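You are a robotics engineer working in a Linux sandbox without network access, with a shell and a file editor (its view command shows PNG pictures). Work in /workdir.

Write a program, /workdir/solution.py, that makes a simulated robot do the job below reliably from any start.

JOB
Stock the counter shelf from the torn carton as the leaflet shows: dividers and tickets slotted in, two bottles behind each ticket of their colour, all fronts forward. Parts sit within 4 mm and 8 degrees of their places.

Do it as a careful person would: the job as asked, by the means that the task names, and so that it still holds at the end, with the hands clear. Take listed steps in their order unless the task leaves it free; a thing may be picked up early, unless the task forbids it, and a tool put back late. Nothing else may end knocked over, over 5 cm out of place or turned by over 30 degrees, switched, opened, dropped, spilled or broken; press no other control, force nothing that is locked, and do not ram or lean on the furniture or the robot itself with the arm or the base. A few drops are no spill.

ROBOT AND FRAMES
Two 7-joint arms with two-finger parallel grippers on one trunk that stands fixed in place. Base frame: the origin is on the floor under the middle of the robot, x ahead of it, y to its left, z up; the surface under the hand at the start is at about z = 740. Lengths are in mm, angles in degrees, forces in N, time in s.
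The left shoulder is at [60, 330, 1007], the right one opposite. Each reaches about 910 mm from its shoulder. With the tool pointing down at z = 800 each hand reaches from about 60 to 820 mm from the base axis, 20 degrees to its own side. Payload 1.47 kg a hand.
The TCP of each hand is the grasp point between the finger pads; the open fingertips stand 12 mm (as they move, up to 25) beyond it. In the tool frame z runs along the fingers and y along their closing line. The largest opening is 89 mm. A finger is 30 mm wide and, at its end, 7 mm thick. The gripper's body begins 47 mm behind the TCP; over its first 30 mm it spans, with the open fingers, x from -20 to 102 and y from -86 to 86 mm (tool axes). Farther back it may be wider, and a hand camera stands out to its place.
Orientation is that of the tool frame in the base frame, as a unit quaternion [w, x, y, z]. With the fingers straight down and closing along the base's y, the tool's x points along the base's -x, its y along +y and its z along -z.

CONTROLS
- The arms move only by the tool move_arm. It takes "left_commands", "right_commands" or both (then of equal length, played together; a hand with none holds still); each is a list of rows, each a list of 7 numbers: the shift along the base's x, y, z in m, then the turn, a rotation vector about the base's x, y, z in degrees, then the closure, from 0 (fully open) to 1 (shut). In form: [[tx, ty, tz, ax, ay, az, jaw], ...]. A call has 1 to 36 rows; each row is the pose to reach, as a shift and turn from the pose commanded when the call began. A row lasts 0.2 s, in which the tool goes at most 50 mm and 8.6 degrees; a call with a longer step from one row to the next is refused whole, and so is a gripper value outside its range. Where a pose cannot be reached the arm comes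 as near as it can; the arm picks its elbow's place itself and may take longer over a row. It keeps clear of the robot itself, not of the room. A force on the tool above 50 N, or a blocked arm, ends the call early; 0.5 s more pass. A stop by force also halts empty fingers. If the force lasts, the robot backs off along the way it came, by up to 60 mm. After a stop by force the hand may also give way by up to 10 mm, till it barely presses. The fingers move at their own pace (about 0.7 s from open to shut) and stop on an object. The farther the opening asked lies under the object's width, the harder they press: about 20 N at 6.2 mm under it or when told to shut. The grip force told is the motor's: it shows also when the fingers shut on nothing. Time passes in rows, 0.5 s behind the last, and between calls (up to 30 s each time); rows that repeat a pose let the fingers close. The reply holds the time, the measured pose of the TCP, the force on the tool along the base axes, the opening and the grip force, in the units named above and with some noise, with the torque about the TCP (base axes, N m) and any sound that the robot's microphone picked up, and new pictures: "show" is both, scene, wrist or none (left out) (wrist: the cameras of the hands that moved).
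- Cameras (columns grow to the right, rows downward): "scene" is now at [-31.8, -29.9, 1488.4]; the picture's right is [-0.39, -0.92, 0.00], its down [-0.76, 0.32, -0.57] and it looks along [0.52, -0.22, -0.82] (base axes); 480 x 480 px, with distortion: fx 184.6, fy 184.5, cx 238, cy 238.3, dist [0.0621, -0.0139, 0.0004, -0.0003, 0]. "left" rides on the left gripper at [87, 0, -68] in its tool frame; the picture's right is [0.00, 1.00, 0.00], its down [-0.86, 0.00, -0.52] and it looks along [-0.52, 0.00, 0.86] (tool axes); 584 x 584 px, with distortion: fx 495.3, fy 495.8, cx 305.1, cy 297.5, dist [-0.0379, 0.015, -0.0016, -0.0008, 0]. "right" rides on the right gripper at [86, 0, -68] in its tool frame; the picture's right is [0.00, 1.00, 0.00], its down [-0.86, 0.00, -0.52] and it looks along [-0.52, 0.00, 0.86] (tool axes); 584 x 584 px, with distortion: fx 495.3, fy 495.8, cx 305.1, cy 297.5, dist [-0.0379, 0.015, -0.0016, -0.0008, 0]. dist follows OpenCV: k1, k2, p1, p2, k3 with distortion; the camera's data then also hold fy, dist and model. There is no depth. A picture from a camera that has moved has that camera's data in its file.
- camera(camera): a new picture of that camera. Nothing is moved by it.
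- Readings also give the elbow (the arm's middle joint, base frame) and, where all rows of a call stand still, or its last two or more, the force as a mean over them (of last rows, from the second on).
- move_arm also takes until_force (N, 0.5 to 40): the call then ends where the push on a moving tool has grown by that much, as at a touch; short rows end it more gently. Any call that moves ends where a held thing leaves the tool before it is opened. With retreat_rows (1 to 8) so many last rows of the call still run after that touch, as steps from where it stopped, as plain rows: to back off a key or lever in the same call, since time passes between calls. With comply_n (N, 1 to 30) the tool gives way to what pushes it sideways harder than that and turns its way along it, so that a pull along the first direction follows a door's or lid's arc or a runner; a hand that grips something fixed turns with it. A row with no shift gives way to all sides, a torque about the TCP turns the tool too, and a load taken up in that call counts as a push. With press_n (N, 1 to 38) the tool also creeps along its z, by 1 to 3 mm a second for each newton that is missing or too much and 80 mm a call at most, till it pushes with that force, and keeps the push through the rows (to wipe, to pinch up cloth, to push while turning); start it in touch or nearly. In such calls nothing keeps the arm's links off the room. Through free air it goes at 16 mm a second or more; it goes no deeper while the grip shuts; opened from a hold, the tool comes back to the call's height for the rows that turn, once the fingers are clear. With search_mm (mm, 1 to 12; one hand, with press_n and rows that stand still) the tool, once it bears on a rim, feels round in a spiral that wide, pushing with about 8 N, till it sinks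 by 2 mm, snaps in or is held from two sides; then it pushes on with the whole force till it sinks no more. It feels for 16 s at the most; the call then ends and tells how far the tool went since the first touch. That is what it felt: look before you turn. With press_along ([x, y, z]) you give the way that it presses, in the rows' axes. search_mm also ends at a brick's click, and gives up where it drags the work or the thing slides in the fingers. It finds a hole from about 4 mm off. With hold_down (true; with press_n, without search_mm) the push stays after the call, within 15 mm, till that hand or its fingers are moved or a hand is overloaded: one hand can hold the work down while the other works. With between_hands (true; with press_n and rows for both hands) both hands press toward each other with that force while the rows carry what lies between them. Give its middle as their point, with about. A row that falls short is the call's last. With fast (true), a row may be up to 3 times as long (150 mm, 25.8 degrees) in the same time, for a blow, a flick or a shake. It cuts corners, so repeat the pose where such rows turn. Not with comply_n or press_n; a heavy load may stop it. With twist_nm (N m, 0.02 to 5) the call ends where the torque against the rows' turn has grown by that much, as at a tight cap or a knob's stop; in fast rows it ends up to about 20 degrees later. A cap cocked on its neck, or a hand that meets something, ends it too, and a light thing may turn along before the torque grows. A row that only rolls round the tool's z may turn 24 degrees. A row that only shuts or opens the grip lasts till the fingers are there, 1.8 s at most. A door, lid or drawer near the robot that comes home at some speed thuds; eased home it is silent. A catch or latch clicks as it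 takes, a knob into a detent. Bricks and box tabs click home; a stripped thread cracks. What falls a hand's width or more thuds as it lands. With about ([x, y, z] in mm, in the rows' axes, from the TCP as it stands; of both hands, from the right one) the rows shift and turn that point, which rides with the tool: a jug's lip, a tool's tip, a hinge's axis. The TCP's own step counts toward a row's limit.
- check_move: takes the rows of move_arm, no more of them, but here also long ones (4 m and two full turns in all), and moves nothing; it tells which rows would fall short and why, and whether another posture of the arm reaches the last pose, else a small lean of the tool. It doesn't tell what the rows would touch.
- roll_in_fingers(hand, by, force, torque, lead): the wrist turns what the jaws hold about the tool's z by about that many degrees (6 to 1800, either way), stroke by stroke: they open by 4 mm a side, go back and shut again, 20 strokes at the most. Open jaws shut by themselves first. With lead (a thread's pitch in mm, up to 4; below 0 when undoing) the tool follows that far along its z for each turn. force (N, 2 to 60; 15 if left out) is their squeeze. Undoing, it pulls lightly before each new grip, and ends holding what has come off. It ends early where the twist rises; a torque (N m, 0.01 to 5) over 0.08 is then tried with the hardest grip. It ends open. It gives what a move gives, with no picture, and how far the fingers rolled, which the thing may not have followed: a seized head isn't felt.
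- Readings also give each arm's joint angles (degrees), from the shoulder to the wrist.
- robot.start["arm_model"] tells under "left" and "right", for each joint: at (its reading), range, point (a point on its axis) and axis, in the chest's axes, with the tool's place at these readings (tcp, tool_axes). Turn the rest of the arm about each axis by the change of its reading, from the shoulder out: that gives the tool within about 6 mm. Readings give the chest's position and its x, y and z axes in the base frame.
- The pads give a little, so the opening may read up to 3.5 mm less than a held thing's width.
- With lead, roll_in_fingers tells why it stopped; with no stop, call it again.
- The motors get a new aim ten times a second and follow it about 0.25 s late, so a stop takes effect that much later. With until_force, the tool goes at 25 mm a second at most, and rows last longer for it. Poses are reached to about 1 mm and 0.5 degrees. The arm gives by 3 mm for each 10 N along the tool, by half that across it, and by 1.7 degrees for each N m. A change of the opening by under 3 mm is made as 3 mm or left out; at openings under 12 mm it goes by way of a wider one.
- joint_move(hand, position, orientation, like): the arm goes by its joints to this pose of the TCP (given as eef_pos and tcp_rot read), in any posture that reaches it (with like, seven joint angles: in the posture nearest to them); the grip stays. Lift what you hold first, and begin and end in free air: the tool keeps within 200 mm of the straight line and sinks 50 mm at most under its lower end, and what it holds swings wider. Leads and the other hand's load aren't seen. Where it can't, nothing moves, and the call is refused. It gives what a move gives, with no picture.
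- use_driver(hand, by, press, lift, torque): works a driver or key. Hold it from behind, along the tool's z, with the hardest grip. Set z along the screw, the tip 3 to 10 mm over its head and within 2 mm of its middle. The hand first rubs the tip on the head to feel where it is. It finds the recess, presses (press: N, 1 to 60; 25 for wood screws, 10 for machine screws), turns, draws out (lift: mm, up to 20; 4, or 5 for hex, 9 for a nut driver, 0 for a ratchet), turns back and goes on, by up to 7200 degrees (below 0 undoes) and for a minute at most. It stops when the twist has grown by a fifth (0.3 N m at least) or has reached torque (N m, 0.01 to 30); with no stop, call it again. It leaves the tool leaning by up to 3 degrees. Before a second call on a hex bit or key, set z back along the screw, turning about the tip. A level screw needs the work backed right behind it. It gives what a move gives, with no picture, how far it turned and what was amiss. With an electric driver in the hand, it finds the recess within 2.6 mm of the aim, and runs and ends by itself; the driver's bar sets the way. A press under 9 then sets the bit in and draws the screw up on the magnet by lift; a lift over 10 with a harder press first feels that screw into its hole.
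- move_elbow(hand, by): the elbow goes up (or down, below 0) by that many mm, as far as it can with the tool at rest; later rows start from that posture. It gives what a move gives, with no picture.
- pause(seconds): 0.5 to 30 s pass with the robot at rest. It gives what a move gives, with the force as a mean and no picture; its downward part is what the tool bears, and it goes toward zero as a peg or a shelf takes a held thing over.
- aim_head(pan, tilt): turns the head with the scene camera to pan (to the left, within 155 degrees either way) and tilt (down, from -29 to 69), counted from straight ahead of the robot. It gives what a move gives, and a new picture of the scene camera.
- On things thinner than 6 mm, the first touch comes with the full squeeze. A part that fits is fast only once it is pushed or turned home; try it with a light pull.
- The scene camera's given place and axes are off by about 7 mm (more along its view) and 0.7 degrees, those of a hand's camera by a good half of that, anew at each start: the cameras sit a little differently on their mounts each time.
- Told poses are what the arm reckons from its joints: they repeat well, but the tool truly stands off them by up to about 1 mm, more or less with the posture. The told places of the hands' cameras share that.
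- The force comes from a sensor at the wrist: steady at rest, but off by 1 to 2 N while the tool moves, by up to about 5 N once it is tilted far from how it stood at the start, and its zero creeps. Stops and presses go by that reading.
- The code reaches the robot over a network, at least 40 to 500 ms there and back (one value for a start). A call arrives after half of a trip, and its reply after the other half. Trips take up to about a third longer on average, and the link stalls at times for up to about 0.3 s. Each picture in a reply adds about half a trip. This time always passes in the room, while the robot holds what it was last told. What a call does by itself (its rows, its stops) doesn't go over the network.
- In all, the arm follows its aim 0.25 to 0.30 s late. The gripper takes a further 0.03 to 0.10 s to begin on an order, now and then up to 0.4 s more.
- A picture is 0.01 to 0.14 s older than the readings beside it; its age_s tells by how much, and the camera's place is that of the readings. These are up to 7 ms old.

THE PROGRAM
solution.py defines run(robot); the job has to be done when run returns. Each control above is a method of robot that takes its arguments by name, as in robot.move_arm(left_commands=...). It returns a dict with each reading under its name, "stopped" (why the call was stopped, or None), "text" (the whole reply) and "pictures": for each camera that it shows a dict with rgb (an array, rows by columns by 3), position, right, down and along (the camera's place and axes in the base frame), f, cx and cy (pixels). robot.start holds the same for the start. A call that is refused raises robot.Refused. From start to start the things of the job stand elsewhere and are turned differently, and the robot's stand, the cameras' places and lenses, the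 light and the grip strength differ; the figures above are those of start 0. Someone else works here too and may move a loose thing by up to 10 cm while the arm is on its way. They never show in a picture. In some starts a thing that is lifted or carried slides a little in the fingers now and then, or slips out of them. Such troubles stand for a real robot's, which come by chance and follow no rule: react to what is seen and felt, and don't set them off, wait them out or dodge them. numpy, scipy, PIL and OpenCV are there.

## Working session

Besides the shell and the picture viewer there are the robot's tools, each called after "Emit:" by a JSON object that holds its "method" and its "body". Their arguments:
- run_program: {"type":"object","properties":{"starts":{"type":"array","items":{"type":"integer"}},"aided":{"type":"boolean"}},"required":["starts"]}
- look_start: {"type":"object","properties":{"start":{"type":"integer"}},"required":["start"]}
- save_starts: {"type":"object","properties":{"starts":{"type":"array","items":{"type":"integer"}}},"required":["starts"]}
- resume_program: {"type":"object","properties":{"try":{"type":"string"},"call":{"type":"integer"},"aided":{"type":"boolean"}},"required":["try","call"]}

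Start 0 reads:
time_s: 0.0
left_eef_pos: [381.2, 90.0, 1125.7]
left_tcp_rot: [0.001, -0.001, 1.0, -0.001]
left_wrist_force: [0.0, 0.0, 0.0]
left_ft_torque: [0.0, 0.0, 0.0]
left_gripper_width: 88.7
left_grasp_force: 0.0
left_joint angles: [48.9, -14.3, -10.2, 105.5, -2.5, 88.4, -140.8]
left_elbow: [52.0, 353.0, 1303.9]
right_eef_pos: [468.4, -270.5, 1025.5]
right_tcp_rot: [0.0, 0.0, 1.0, 0.0]
right_wrist_force: [0.0, 0.0, 0.0]
right_ft_torque: [0.0, 0.0, 0.0]
right_gripper_width: 88.7
right_grasp_force: 0.0
right_joint angles: [87.6, -36.4, -62.4, 118.7, -32.1, 81.7, -144.1]
right_elbow: [100.0, -486.0, 1257.0]
chest position: [-0.0, -0.1, 1006.9]
chest axes: [[1.0, 0.0004, 0.0], [-0.0004, 1.0, 0.0], [0.0, 0.0, 1.0]]
head pan, tilt: [-23.1, 55.4]
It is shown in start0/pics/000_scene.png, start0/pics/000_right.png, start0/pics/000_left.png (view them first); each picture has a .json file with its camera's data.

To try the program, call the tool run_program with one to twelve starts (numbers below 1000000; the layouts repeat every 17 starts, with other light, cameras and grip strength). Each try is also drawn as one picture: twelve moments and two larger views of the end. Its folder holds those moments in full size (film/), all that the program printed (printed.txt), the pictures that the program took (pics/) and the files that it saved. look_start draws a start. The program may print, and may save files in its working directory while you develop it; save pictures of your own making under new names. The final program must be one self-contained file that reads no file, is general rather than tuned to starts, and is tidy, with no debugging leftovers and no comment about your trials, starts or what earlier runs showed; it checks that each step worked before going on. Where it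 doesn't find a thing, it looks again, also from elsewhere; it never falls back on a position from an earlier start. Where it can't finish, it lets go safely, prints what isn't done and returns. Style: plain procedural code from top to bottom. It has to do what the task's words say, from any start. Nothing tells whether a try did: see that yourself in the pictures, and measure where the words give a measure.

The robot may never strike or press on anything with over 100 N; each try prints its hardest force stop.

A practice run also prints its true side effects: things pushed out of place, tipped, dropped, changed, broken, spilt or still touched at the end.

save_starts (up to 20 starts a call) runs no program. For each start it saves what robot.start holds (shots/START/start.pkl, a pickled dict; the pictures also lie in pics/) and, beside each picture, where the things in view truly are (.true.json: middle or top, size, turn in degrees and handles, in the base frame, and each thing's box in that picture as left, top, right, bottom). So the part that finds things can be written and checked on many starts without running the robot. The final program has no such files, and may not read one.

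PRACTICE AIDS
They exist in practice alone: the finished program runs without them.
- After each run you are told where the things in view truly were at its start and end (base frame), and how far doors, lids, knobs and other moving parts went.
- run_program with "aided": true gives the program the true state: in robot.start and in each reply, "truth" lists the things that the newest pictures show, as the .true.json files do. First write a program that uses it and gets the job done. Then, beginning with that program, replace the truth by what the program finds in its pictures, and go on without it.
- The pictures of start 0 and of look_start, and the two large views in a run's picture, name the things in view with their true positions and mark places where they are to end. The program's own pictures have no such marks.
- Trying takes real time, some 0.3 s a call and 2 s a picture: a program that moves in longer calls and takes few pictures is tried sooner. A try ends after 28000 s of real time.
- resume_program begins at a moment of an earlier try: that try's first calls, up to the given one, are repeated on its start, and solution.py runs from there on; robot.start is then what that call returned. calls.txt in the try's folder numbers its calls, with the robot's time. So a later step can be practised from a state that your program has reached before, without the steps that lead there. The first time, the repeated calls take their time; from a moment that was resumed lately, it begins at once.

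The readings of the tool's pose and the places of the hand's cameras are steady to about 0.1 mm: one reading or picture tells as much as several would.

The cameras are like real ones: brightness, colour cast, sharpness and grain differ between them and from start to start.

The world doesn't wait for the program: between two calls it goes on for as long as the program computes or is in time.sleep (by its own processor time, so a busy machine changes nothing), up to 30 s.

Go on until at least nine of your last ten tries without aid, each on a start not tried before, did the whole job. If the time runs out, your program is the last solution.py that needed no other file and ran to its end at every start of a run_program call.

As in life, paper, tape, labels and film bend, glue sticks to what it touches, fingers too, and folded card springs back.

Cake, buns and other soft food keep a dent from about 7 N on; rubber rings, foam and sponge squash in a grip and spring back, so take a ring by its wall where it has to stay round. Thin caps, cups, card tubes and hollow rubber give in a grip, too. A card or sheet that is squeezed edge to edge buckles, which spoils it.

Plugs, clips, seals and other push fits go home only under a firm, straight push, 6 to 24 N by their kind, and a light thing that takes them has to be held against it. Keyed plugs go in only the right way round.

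```bash
cd /workdir; ls -laR . | head -50; cat start0/pics/*.json; nproc; free -g; python3 -c "import numpy, scipy, cv2, PIL; print(numpy.__version__, scipy.__version__, cv2.__version__, PIL.__version__)"
```

```text
.:
total 16
drwxr-xr-x  4 agent agent 4096 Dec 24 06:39 .
drwxr-xr-x 22 root  root  4096 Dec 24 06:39 ..
drwxr-xr-x  2 agent agent 4096 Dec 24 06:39 pics
drwxr-xr-x  3 agent agent 4096 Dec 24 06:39 start0

./pics:
total 8
drwxr-xr-x 2 agent agent 4096 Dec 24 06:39 .
drwxr-xr-x 4 agent agent 4096 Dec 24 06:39 ..

./start0:
total 12
drwxr-xr-x 3 agent agent 4096 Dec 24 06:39 .
drwxr-xr-x 4 agent agent 4096 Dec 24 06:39 ..
drwxr-xr-x 2 agent agent 4096 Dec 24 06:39 pics

./start0/pics:
total 1184
drwxr-xr-x 2 agent agent   4096 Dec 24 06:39 .
drwxr-xr-x 3 agent agent   4096 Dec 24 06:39 ..
-rw-r--r-- 1 agent agent    272 Jan  1  1970 000_left.json
-rw-r--r-- 1 agent agent 376492 Jan  1  1970 000_left.png
-rw-r--r-- 1 agent agent    273 Jan  1  1970 000_right.json
-rw-r--r-- 1 agent agent 488758 Jan  1  1970 000_right.png
-rw-r--r-- 1 agent agent    276 Jan  1  1970 000_scene.json
-rw-r--r-- 1 agent agent 320392 Jan  1  1970 000_scene.png
{"position": [294.8, 90.1, 1192.8], "right": [-0.0026, 1.0, -0.0012], "down": [0.8544, 0.0029, 0.5197], "along": [0.5197, 0.0003, -0.8544], "f": 495.3, "cx": 305.1, "cy": 297.5, "fy": 495.8, "dist": [-0.0379, 0.015, -0.0016, -0.0008, 0], "model": "radial", "age_s": 0.094}{"position": [381.1, -270.3, 1092.8], "right": [-0.0011, 1.0, 0.0009], "down": [0.8553, 0.0004, 0.5181], "along": [0.5181, 0.0013, -0.8553], "f": 495.3, "cx": 305.1, "cy": 297.5, "fy": 495.8, "dist": [-0.0379, 0.015, -0.0016, -0.0008, 0], "model": "radial", "age_s": 0.077}{"position": [-31.8, -29.9, 1488.4], "right": [-0.3913, -0.9203, 0.0], "down": [-0.7575,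 0.3221, -0.5679], "along": [0.5226, -0.2222, -0.8231], "f": 184.6, "cx": 238.0, "cy": 238.3, "fy": 184.5, "dist": [0.0621, -0.0139, 0.0004, -0.0003, 0], "model": "radial", "age_s": 0.071}2
               total        used        free      shared  buff/cache   available
Mem:               3           0           3           0           0           3
Swap:              0           0           0
2.3.5 1.16.1 4.12.0 12.3.0
```

View /workdir/start0/pics/000_scene.png

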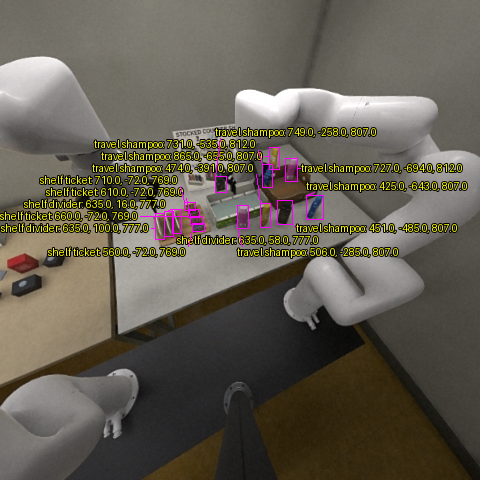

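View /workdir/start0/pics/000_right.png

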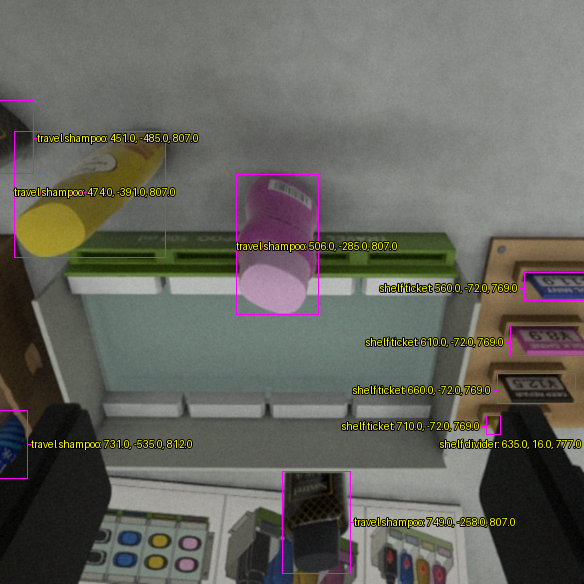

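View /workdir/start0/pics/000_left.png

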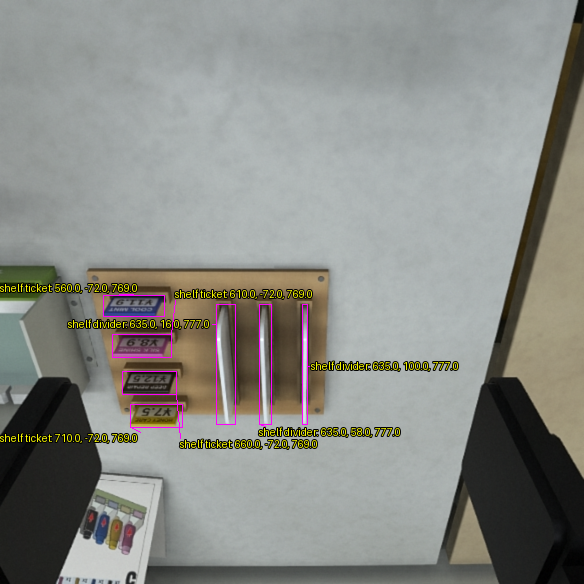

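Emit:
{"method": "save_starts", "body": {"starts": [0,1,2,3,4,5,6,7,8,9,10,11,12,13,14,15,16]}}

```text
shots/0: start.pkl, pics/000_scene.true.json, pics/000_right.true.json, pics/000_left.true.json
shots/1: start.pkl, pics/000_scene.true.json, pics/000_right.true.json, pics/000_left.true.json
shots/2: start.pkl, pics/000_scene.true.json, pics/000_right.true.json, pics/000_left.true.json
shots/3: start.pkl, pics/000_scene.true.json, pics/000_right.true.json, pics/000_left.true.json
shots/4: start.pkl, pics/000_scene.true.json, pics/000_right.true.json, pics/000_left.true.json
shots/5: start.pkl, pics/000_scene.true.json, pics/000_right.true.json, pics/000_left.true.json
shots/6: start.pkl, pics/000_scene.true.json, pics/000_right.true.json, pics/000_left.true.json
shots/7: start.pkl, pics/000_scene.true.json, pics/000_right.true.json, pics/000_left.true.json
shots/8: start.pkl, pics/000_scene.true.json, pics/000_right.true.json, pics/000_left.true.json
shots/9: start.pkl, pics/000_scene.true.json, pics/000_right.true.json, pics/000_left.true.json
shots/10: start.pkl, pics/000_scene.true.json, pics/000_right.true.json, pics/000_left.true.json
shots/11: start.pkl, pics/000_scene.true.json, pics/000_right.true.json, pics/000_left.true.json
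shots/12: start.pkl, pics/000_scene.true.json, pics/000_right.true.json, pics/000_left.true.json
shots/13: start.pkl, pics/000_scene.true.json, pics/000_right.true.json, pics/000_left.true.json
shots/14: start.pkl, pics/000_scene.true.json, pics/000_right.true.json, pics/000_left.true.json
shots/15: start.pkl, pics/000_scene.true.json, pics/000_right.true.json, pics/000_left.true.json
shots/16: start.pkl, pics/000_scene.true.json, pics/000_right.true.json, pics/000_left.true.json
```

Emit:
{"method": "look_start", "body": {"start": 1}}

```text
time_s: 0.0
left_eef_pos: [359.2, 155.7, 1090.7]
left_tcp_rot: [0.0, 0.0, 1.0, 0.0]
left_wrist_force: [0.0, 0.0, 0.0]
left_ft_torque: [0.0, 0.0, 0.0]
left_gripper_width: 88.7
left_grasp_force: 0.2
left_joint angles: [61.4, -28.3, -23.4, 120.7, -10.9, 85.6, -138.6]
left_elbow: [31.9, 425.1, 1288.1]
right_eef_pos: [402.0, -228.3, 1091.1]
right_tcp_rot: [0.001, -0.001, 1.0, -0.001]
right_wrist_force: [0.0, 0.0, 0.0]
right_ft_torque: [0.0, 0.0, 0.0]
right_gripper_width: 88.7
right_grasp_force: 0.0
right_joint angles: [77.8, -36.5, -43.0, 118.1, -24.0, 90.3, -139.3]
right_elbow: [65.0, -478.1, 1264.9]
chest position: [0.0, 0.1, 1006.9]
chest axes: [[1.0, 0.0004, 0.0], [-0.0004, 1.0, 0.0], [0.0, 0.0, 1.0]]
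head pan, tilt: [-16.4, 50.9]
pictures: runs/002_start1/pics/000_scene.png, runs/002_start1/pics/000_right.png, runs/002_start1/pics/000_left.png
```

```bash
cd /workdir; ls -R shots/0 runs; cat shots/0/pics/000_scene.true.json; echo; python3 -c "
import pickle
d=pickle.load(open('shots/0/start.pkl','rb'))
for k,v in d.items():
    if k=='pictures':
        for c,p in v.items(): print(c,{a:(b.shape if a=='rgb' else b) for a,b in p.items()})
    else: print(k,':',v)
"
```

```text
runs:
002_start1

runs/002_start1:
pics

runs/002_start1/pics:
000_left.json
000_left.png
000_right.json
000_right.png
000_scene.json
000_scene.png

shots/0:
pics
start.pkl

shots/0/pics:
000_left.json
000_left.png
000_left.true.json
000_right.json
000_right.png
000_right.true.json
000_scene.json
000_scene.png
000_scene.true.json
{"time_s": 0.0, "things": [{"name": "shelf divider", "centre": [635.0, 100.0, 777.0], "size": [4.0, 133.0, 58.0], "yaw": -90.0, "tilt": 0, "foot_top_z": [748.0, 806.0], "box": [155, 213, 164, 239]}, {"name": "shelf divider", "centre": [635.0, 58.0, 777.0], "size": [4.0, 133.0, 58.0], "yaw": -90.0, "tilt": 0, "foot_top_z": [748.0, 806.0], "box": [164, 211, 173, 236]}, {"name": "shelf divider", "centre": [635.0, 16.0, 777.0], "size": [4.0, 133.0, 58.0], "yaw": -90.0, "tilt": 0, "foot_top_z": [748.0, 806.0], "box": [172, 209, 181, 233]}, {"name": "shelf ticket", "centre": [610.0, -72.0, 769.0], "size": [52.0, 4.0, 43.0], "yaw": -90.0, "tilt": 0, "foot_top_z": [748.0, 791.0], "box": [190, 216, 202, 224]}, {"name": "travel shampoo", "centre": [506.0, -285.0, 807.0], "size": [54.0, 32.0, 135.0], "yaw": 62.0, "tilt": 0, "foot_top_z": [740.0, 875.0], "box": [237, 205, 248, 228]}, {"name": "travel shampoo", "centre": [727.0, -694.0, 812.0], "size": [54.0, 32.0, 135.0], "yaw": 70.0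, "tilt": 0, "foot_top_z": [745.0, 880.0], "box": [285, 158, 297, 181]}, {"name": "shelf ticket", "centre": [710.0, -72.0, 769.0], "size": [52.0, 4.0, 43.0], "yaw": -90.0, "tilt": 0, "foot_top_z": [748.0, 791.0], "box": [184, 202, 195, 210]}, {"name": "travel shampoo", "centre": [865.0, -655.0, 807.0], "size": [54.0, 32.0, 135.0], "yaw": -164.0, "tilt": 0, "foot_top_z": [740.0, 875.0], "box": [269, 147, 279, 169]}, {"name": "travel shampoo", "centre": [474.0, -391.0, 807.0], "size": [54.0, 32.0, 135.0], "yaw": -68.0, "tilt": 0, "foot_top_z": [740.0, 875.0], "box": [260, 203, 270, 227]}, {"name": "shelf ticket", "centre": [560.0, -72.0, 769.0], "size": [52.0, 4.0, 43.0], "yaw": -90.0, "tilt": 0, "foot_top_z": [748.0, 791.0], "box": [192, 223, 204, 231]}, {"name": "travel shampoo", "centre": [425.0, -643.0, 807.0], "size": [54.0, 32.0, 135.0], "yaw": -69.0, "tilt": 0, "foot_top_z": [740.0, 875.0], "box": [306, 195, 323, 219]}, {"name": "travel shampoo", "centre": [731.0, -535.0, 812.0], "size": [54.0, 32.0, 135.0], "yaw": -154.0, "tilt": 0, "foot_top_z": [745.0, 880.0], "box": [262, 164, 272, 187]}, {"name": "shelf ticket", "centre": [660.0, -72.0, 769.0], "size": [52.0, 4.0, 43.0], "yaw": -90.0, "tilt": 0, "foot_top_z": [748.0, 791.0], "box": [188, 209, 199, 217]}, {"name": "travel shampoo", "centre": [749.0, -258.0, 807.0], "size": [54.0, 32.0, 135.0], "yaw": -73.0, "tilt": 0, "foot_top_z": [740.0, 875.0], "box": [215, 176, 226, 192]}, {"name": "travel shampoo", "centre": [451.0, -485.0, 807.0], "size": [54.0, 32.0, 135.0], "yaw": -135.0, "tilt": 0, "foot_top_z": [740.0, 875.0], "box": [277, 200, 292, 224]}]}
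stopped : None
text : time_s: 0.0
left_eef_pos: [381.2, 90.0, 1125.7]
left_tcp_rot: [0.001, -0.001, 1.0, -0.001]
left_wrist_force: [0.0, 0.0, 0.0]
left_ft_torque: [0.0, 0.0, 0.0]
left_gripper_width: 88.7
left_grasp_force: 0.0
left_joint angles: [48.9, -14.3, -10.2, 105.5, -2.5, 88.4, -140.8]
left_elbow: [52.0, 353.0, 1303.9]
right_eef_pos: [468.4, -270.5, 1025.5]
right_tcp_rot: [0.0, 0.0, 1.0, 0.0]
right_wrist_force: [0.0, 0.0, 0.0]
right_ft_torque: [0.0, 0.0, 0.0]
right_gripper_width: 88.7
right_grasp_force: 0.0
right_joint angles: [87.6, -36.4, -62.4, 118.7, -32.1, 81.7, -144.1]
right_elbow: [100.0, -486.0, 1257.0]
chest position: [-0.0, -0.1, 1006.9]
chest axes: [[1.0, 0.0004, 0.0], [-0.0004, 1.0, 0.0], [0.0, 0.0, 1.0]]
head pan, tilt: [-23.1, 55.4]
time_s : 0.0
left_eef_pos : [381.2, 90.0, 1125.7]
left_tcp_rot : [0.001, -0.001, 1.0, -0.001]
left_wrist_force : [0.0, 0.0, 0.0]
left_ft_torque : [0.0, 0.0, 0.0]
left_gripper_width : 88.7
left_grasp_force : 0.0
left_joint angles : [48.9, -14.3, -10.2, 105.5, -2.5, 88.4, -140.8]
left_elbow : [52.0, 353.0, 1303.9]
right_eef_pos : [468.4, -270.5, 1025.5]
right_tcp_rot : [0.0, 0.0, 1.0, 0.0]
right_wrist_force : [0.0, 0.0, 0.0]
right_ft_torque : [0.0, 0.0, 0.0]
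right_gripper_width : 88.7
right_grasp_force : 0.0
right_joint angles : [87.6, -36.4, -62.4, 118.7, -32.1, 81.7, -144.1]
right_elbow : [100.0, -486.0, 1257.0]
chest position : [-0.0, -0.1, 1006.9]
chest axes : [[1.0, 0.0004, 0.0], [-0.0004, 1.0, 0.0], [0.0, 0.0, 1.0]]
head pan, tilt : [-23.1, 55.4]
scene {'position': array([ -31.8,  -29.9, 1488.4]), 'right': array([-0.3913, -0.9203,  0.    ]), 'down': array([-0.7575,  0.3221, -0.5679]), 'along': array([ 0.5226, -0.2222, -0.8231]), 'f': 184.6, 'cx': 238.0, 'cy': 238.3, 'fy': 184.5, 'dist': array([ 0.0621, -0.0139,  0.0004, -0.0003,  0.    ]), 'model': 'radial', 'age_s': 0.071, 'rgb': (480, 480, 3)}
right {'position': array([ 381.1, -270.3, 1092.8]), 'right': array([-1.1e-03,  1.0e+00,  9.0e-04]), 'down': array([8.553e-01, 4.000e-04, 5.181e-01]), 'along': array([ 0.5181,  0.0013, -0.8553]), 'f': 495.3, 'cx': 305.1, 'cy': 297.5, 'fy': 495.8, 'dist': array([-0.0379,  0.015 , -0.0016, -0.0008,  0.    ]), 'model': 'radial', 'age_s': 0.077, 'rgb': (584, 584, 3)}
left {'position': array([ 294.8,   90.1, 1192.8]), 'right': array([-0.0026,  1.    , -0.0012]), 'down': array([0.8544, 0.0029, 0.5197]), 'along': array([ 5.197e-01,  3.000e-04, -8.544e-01]), 'f': 495.3, 'cx': 305.1, 'cy': 297.5, 'fy': 495.8, 'dist': array([-0.0379,  0.015 , -0.0016, -0.0008,  0.    ]), 'model': 'radial', 'age_s': 0.094, 'rgb': (584, 584, 3)}
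arm_model : {'left': {'at': [48.9, -14.28, -10.18, 105.53, -2.48, 88.37, -140.83], 'range': [[-175.0, 175.0], [-116.0, 118.0], [-175.0, 175.0], [-3.0, 181.0], [-175.0, 175.0], [-95.0, 178.0], [-175.0, 175.0]], 'point': [[60.0, 330.0, 0.0], [60.0, 330.0, 0.0], [12.5, 384.5, 283.9], [52.4, 352.8, 296.7], [321.8, 138.3, 365.4], [321.8, 138.3, 365.4], [380.9, 90.1, 268.6]], 'axis': [[0.0, 0.0, -1.0], [0.7536, 0.6573, 0.0], [0.1622, -0.1859, -0.9691], [0.6292, 0.776, -0.0436], [-0.7758, 0.6305, 0.0255], [0.6307, 0.7761, -0.0003], [-0.002, 0.0021, 1.0]], 'slides': [False, False, False, False, False, False, False], 'tcp': [381.2, 89.8, 118.8], 'tool_axes': [[-1.0, -0.0013, -0.002], [-0.0013, 1.0, -0.0021], [0.002, -0.0021, -1.0]]}, 'right': {'at': [87.64, -36.41, -62.38, 118.71, -32.11, 81.66, -144.11], 'range': [[-175.0, 175.0], [-116.0, 118.0], [-175.0, 175.0], [-3.0, 181.0], [-175.0, 175.0], [-95.0, 178.0], [-175.0, 175.0]], 'point': [[60.0, -330.0, 0.0], [60.0, -330.0, 0.0], [52.8, -503.8, 235.8], [100.1, -486.1, 250.3], [406.6, -315.3, 265.5], [406.6, -315.3, 265.5], [468.1, -270.8, 168.4]], 'axis': [[0.0, 0.0, 1.0], [-0.9991, 0.0413, 0.0], [-0.0245, -0.593, 0.8048], [-0.4338, 0.7316, 0.5259], [0.8017, 0.5798, -0.1452], [-0.586, 0.8103, 0.0], [-0.0002, -0.0002, -1.0]], 'slides': [False, False, False, False, False, False, False], 'tcp': [468.1, -270.8, 18.6], 'tool_axes': [[-1.0, 0.0002, 0.0002], [0.0002, 1.0, -0.0002], [-0.0002, -0.0002, -1.0]]}}
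```

View /workdir/runs/002_start1/pics/000_scene.png

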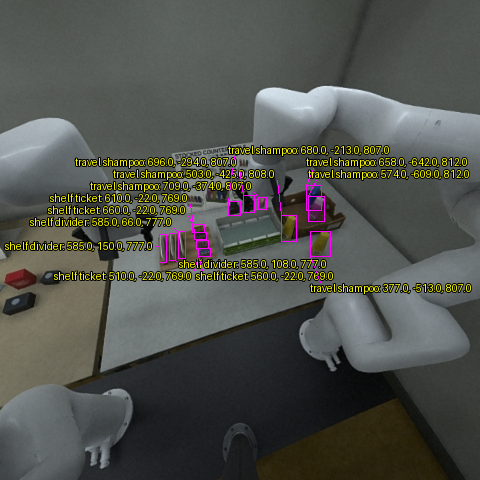

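```bash
cd /workdir; mkdir -p v; cat > mont.py <<'E'
import cv2,numpy as np,sys
def mont(ims,cols,out):
    h=max(i.shape[0] for i in ims); w=max(i.shape[1] for i in ims)
    rows=(len(ims)+cols-1)//cols
    M=np.zeros((rows*h,cols*w,3),np.uint8)
    for k,i in enumerate(ims):
        r,c=divmod(k,cols); M[r*h:r*h+i.shape[0],c*w:c*w+i.shape[1]]=i
    cv2.imwrite(out,M)
E
python3 - <<'E'
import cv2,json,numpy as np
from mont import mont
ims=[]
for s in range(17):
    im=cv2.imread(f'shots/{s}/pics/000_scene.png')[110:310,110:370]
    im=cv2.resize(im,None,fx=2.5,fy=2.5,interpolation=cv2.INTER_CUBIC)
    cv2.putText(im,str(s),(5,25),0,0.8,(0,255,255),2)
    ims.append(im)
mont(ims[:9],3,'v/a.png'); mont(ims[9:],3,'v/b.png')
for s in range(17):
    T={}
    for c in ['scene','left','right']:
        for t in json.load(open(f'shots/{s}/pics/000_{c}.true.json'))['things']:
            T[(t['name'],tuple(t['centre']))]=t
    print('start',s)
    for n in sorted(set(k[0] for k in T)):
        print('  ',n,[ (tuple(int(x) for x in t['centre']),int(t['yaw']),t['tilt']) for k,t in sorted(T.items()) if k[0]==n], set(tuple(t['size']) for k,t in T.items() if k[0]==n))
E
```

```text
start 0
   shelf divider [((635, 16, 777), -90, 0), ((635, 58, 777), -90, 0), ((635, 100, 777), -90, 0)] {(4.0, 133.0, 58.0)}
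   shelf ticket [((560, -72, 769), -90, 0), ((610, -72, 769), -90, 0), ((660, -72, 769), -90, 0), ((710, -72, 769), -90, 0)] {(52.0, 4.0, 43.0)}
   travel shampoo [((425, -643, 807), -69, 0), ((451, -485, 807), -135, 0), ((474, -391, 807), -68, 0), ((506, -285, 807), 62, 0), ((727, -694, 812), 70, 0), ((731, -535, 812), -154, 0), ((749, -258, 807), -73, 0), ((865, -655, 807), -164, 0)] {(54.0, 32.0, 135.0)}
start 1
   shelf divider [((585, 66, 777), -90, 0), ((585, 108, 777), -90, 0), ((585, 150, 777), -90, 0)] {(4.0, 133.0, 58.0)}
   shelf ticket [((510, -22, 769), -90, 0), ((560, -22, 769), -90, 0), ((610, -22, 769), -90, 0), ((660, -22, 769), -90, 0)] {(52.0, 4.0, 43.0)}
   travel shampoo [((377, -513, 807), 56, 0), ((503, -425, 808), 31, 4), ((574, -609, 812), 27, 0), ((658, -642, 812), 106, 0), ((680, -213, 807), -85, 0), ((696, -294, 807), -118, 0), ((709, -374, 807), 167, 0)] {(54.0, 32.0, 135.0)}
start 2
   shelf divider [((635, 16, 777), -90, 0), ((635, 58, 777), -90, 0), ((635, 100, 777), -90, 0)] {(4.0, 133.0, 58.0)}
   shelf ticket [((560, -72, 769), -90, 0), ((610, -72, 769), -90, 0), ((660, -72, 769), -90, 0), ((710, -72, 769), -90, 0)] {(52.0, 4.0, 43.0)}
   travel shampoo [((441, -684, 807), -109, 0), ((459, -543, 807), -95, 0), ((575, -801, 807), -151, 0), ((581, -646, 812), 8, 0), ((581, -539, 812), 36, 0), ((715, -584, 812), 56, 0), ((791, -373, 807), 86, 0), ((807, -600, 807), -94, 0)] {(54.0, 32.0, 135.0)}
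start 3
   shelf divider [((585, 66, 777), -90, 0), ((585, 108, 777), -90, 0), ((585, 150, 777), -90, 0)] {(4.0, 133.0, 58.0)}
   shelf ticket [((510, -22, 769), -90, 0), ((560, -22, 769), -90, 0), ((610, -22, 769), -90, 0), ((660, -22, 769), -90, 0)] {(52.0, 4.0, 43.0)}
   travel shampoo [((383, -657, 807), 174, 0), ((415, -547, 807), 176, 0), ((558, -586, 812), -175, 0), ((574, -661, 812), -46, 0), ((676, -647, 812), 79, 0), ((705, -398, 807), -82, 0), ((735, -220, 807), -45, 0)] {(54.0, 32.0, 135.0)}
start 4
   shelf divider [((585, 116, 777), -90, 0), ((585, 158, 777), -90, 0), ((585, 200, 777), -90, 0)] {(4.0, 133.0, 58.0)}
   shelf ticket [((510, 28, 769), -90, 0), ((560, 28, 769), -90, 0), ((610, 28, 769), -90, 0), ((660, 28, 769), -90, 0)] {(52.0, 4.0, 43.0)}
   travel shampoo [((320, -242, 807), 174, 0), ((398, -167, 807), 70, 0), ((411, -323, 807), 106, 0), ((523, -550, 812), 71, 0), ((537, -740, 807), 11, 0), ((579, -476, 812), 91, 0), ((699, -212, 807), 85, 0), ((883, -465, 807), 66, 0)] {(54.0, 32.0, 135.0)}
start 5
   shelf divider [((585, 66, 777), -90, 0), ((585, 108, 777), -90, 0), ((585, 150, 777), -90, 0)] {(4.0, 133.0, 58.0)}
   shelf ticket [((510, -22, 769), -90, 0), ((560, -22, 769), -90, 0), ((610, -22, 769), -90, 0), ((660, -22, 769), -90, 0)] {(52.0, 4.0, 43.0)}
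   travel shampoo [((323, -622, 807), 172, 0), ((383, -330, 807), 179, 0), ((405, -446, 807), -174, 0), ((411, -519, 807), -47, 0), ((543, -509, 812), 162, 0), ((594, -790, 807), -132, 0), ((689, -606, 812), -35, 0), ((714, -248, 807), 11, 0)] {(54.0, 32.0, 135.0)}
start 6
   shelf divider [((585, 66, 777), -90, 0), ((585, 108, 777), -90, 0), ((585, 150, 777), -90, 0)] {(4.0, 133.0, 58.0)}
   shelf ticket [((510, -22, 769), -90, 0), ((560, -22, 769), -90, 0), ((610, -22, 769), -90, 0), ((660, -22, 769), -90, 0)] {(52.0, 4.0, 43.0)}
   travel shampoo [((412, -519, 807), 144, 0), ((415, -395, 807), -86, 0), ((487, -417, 807), 133, 0), ((536, -632, 812), 175, 0), ((643, -684, 812), 20, 0), ((684, -205, 807), 1, 0), ((696, -493, 812), -38, 0), ((700, -365, 807), -77, 0)] {(54.0, 32.0, 135.0)}
start 7
   shelf divider [((635, 166, 777), -90, 0), ((635, 208, 777), -90, 0), ((635, 250, 777), -90, 0)] {(4.0, 133.0, 58.0)}
   shelf ticket [((560, 78, 769), -90, 0), ((610, 78, 769), -90, 0), ((660, 78, 769), -90, 0), ((710, 78, 769), -90, 0)] {(52.0, 4.0, 43.0)}
   travel shampoo [((426, -205, 807), 99, 0), ((508, -219, 807), -116, 0), ((620, -545, 812), -117, 0), ((714, -551, 812), 175, 0), ((728, -137, 807), 155, 0), ((730, -420, 812), 50, 0), ((802, -24, 807), -90, 0), ((847, -424, 807), -81, 0)] {(54.0, 32.0, 135.0)}
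start 8
   shelf divider [((635, 66, 777), -90, 0), ((635, 108, 777), -90, 0), ((635, 150, 777), -90, 0)] {(4.0, 133.0, 58.0)}
   shelf ticket [((560, -22, 769), -90, 0), ((610, -22, 769), -90, 0), ((660, -22, 769), -90, 0), ((710, -22, 769), -90, 0)] {(52.0, 4.0, 43.0)}
   travel shampoo [((492, -395, 807), -92, 0), ((505, -276, 807), 32, 0), ((568, -650, 812), -77, 0), ((568, -533, 812), -160, 0), ((610, -778, 807), -128, 0), ((676, -499, 812), -23, 0), ((733, -649, 812), -150, 0), ((836, -529, 807), -145, 0)] {(54.0, 32.0, 135.0)}
start 9
   shelf divider [((635, 66, 777), -90, 0), ((635, 108, 777), -90, 0), ((635, 150, 777), -90, 0)] {(4.0, 133.0, 58.0)}
   shelf ticket [((560, -22, 769), -90, 0), ((610, -22, 769), -90, 0), ((660, -22, 769), -90, 0), ((710, -22, 769), -90, 0)] {(52.0, 4.0, 43.0)}
   travel shampoo [((418, -526, 807), -112, 0), ((520, -405, 807), 144, 0), ((566, -779, 807), -114, 0), ((667, -675, 812), -61, 0), ((711, -506, 812), -92, 0), ((746, -273, 807), 30, 0), ((789, -512, 807), 109, 0), ((889, -594, 807), -160, 0)] {(54.0, 32.0, 135.0)}
start 10
   shelf divider [((635, 16, 777), -90, 0), ((635, 58, 777), -90, 0), ((635, 100, 777), -90, 0)] {(4.0, 133.0, 58.0)}
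   shelf ticket [((560, -72, 769), -90, 0), ((610, -72, 769), -90, 0), ((660, -72, 769), -90, 0), ((710, -72, 769), -90, 0)] {(52.0, 4.0, 43.0)}
   travel shampoo [((433, -623, 807), 76, 0), ((511, -481, 807), -42, 0), ((548, -817, 807), 11, 0), ((619, -554, 812), -21, 0), ((694, -628, 812), -131, 0), ((751, -333, 807), -89, 0)] {(54.0, 32.0, 135.0)}
start 11
   shelf divider [((585, 66, 777), -90, 0), ((585, 108, 777), -90, 0), ((585, 150, 777), -90, 0)] {(4.0, 133.0, 58.0)}
   shelf ticket [((510, -22, 769), -90, 0), ((560, -22, 769), -90, 0), ((610, -22, 769), -90, 0), ((660, -22, 769), -90, 0)] {(52.0, 4.0, 43.0)}
   travel shampoo [((302, -568, 807), -20, 0), ((341, -269, 807), 6, 0), ((395, -526, 807), 178, 0), ((429, -194, 807), -134, 0), ((674, -482, 812), -56, 0), ((681, -647, 812), 4, 0), ((805, -474, 807), 2, 0)] {(54.0, 32.0, 135.0)}
start 12
   shelf divider [((585, 66, 777), -90, 0), ((585, 108, 777), -90, 0), ((585, 150, 777), -90, 0)] {(4.0, 133.0, 58.0)}
   shelf ticket [((510, -22, 769), -90, 0), ((560, -22, 769), -90, 0), ((610, -22, 769), -90, 0), ((660, -22, 769), -90, 0)] {(52.0, 4.0, 43.0)}
   travel shampoo [((382, -310, 807), 89, 0), ((508, -783, 807), -131, 0), ((527, -489, 812), -21, 0), ((661, -655, 812), -161, 0), ((695, -204, 807), 69, 0), ((716, -372, 807), -21, 0), ((750, -560, 807), 171, 0), ((776, -484, 807), -135, 0)] {(54.0, 32.0, 135.0)}
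start 13
   shelf divider [((585, 116, 777), -90, 0), ((585, 158, 777), -90, 0), ((585, 200, 777), -90, 0)] {(4.0, 133.0, 58.0)}
   shelf ticket [((510, 28, 769), -90, 0), ((560, 28, 769), -90, 0), ((610, 28, 769), -90, 0), ((660, 28, 769), -90, 0)] {(52.0, 4.0, 43.0)}
   travel shampoo [((314, -383, 807), 7, 0), ((320, -561, 807), 85, 0), ((540, -586, 812), 172, 0), ((583, -435, 812), 134, 0), ((626, -597, 812), -166, 0), ((704, -307, 807), -41, 0), ((709, -582, 812), 15, 0), ((712, -481, 812), -32, 0)] {(54.0, 32.0, 135.0)}
start 14
   shelf divider [((585, 66, 777), -90, 0), ((585, 108, 777), -90, 0), ((585, 150, 777), -90, 0)] {(4.0, 133.0, 58.0)}
   shelf ticket [((510, -22, 769), -90, 0), ((560, -22, 769), -90, 0), ((610, -22, 769), -90, 0), ((660, -22, 769), -90, 0)] {(52.0, 4.0, 43.0)}
   travel shampoo [((342, -443, 807), -136, 0), ((429, -691, 807), -173, 0), ((453, -377, 807), 63, 0), ((522, -646, 812), -103, 0), ((635, -675, 812), 156, 0), ((679, -393, 807), 31, 0), ((739, -309, 807), -47, 0), ((741, -481, 807), 126, 0)] {(54.0, 32.0, 135.0)}
start 15
   shelf divider [((585, 66, 777), -90, 0), ((585, 108, 777), -90, 0), ((585, 150, 777), -90, 0)] {(4.0, 133.0, 58.0)}
   shelf ticket [((510, -22, 769), -90, 0), ((560, -22, 769), -90, 0), ((610, -22, 769), -90, 0), ((660, -22, 769), -90, 0)] {(52.0, 4.0, 43.0)}
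   travel shampoo [((290, -434, 807), -89, 0), ((412, -473, 807), -166, 0), ((421, -715, 807), 150, 0), ((523, -577, 812), 142, 0), ((621, -669, 812), -175, 0), ((671, -495, 812), -82, 0), ((703, -363, 807), -117, 0), ((770, -612, 807), 88, 0)] {(54.0, 32.0, 135.0)}
start 16
   shelf divider [((585, 16, 777), -90, 0), ((585, 58, 777), -90, 0), ((585, 100, 777), -90, 0)] {(4.0, 133.0, 58.0)}
   shelf ticket [((510, -72, 769), -90, 0), ((560, -72, 769), -90, 0), ((610, -72, 769), -90, 0), ((660, -72, 769), -90, 0)] {(52.0, 4.0, 43.0)}
   travel shampoo [((418, -817, 807), -92, 0), ((432, -330, 807), -67, 0), ((508, -828, 807), 178, 0), ((584, -599, 812), -102, 0), ((685, -664, 812), -100, 0), ((699, -444, 807), 12, 0), ((704, -366, 807), -131, 0), ((807, -537, 807), 40, 0)] {(54.0, 32.0, 135.0)}
```

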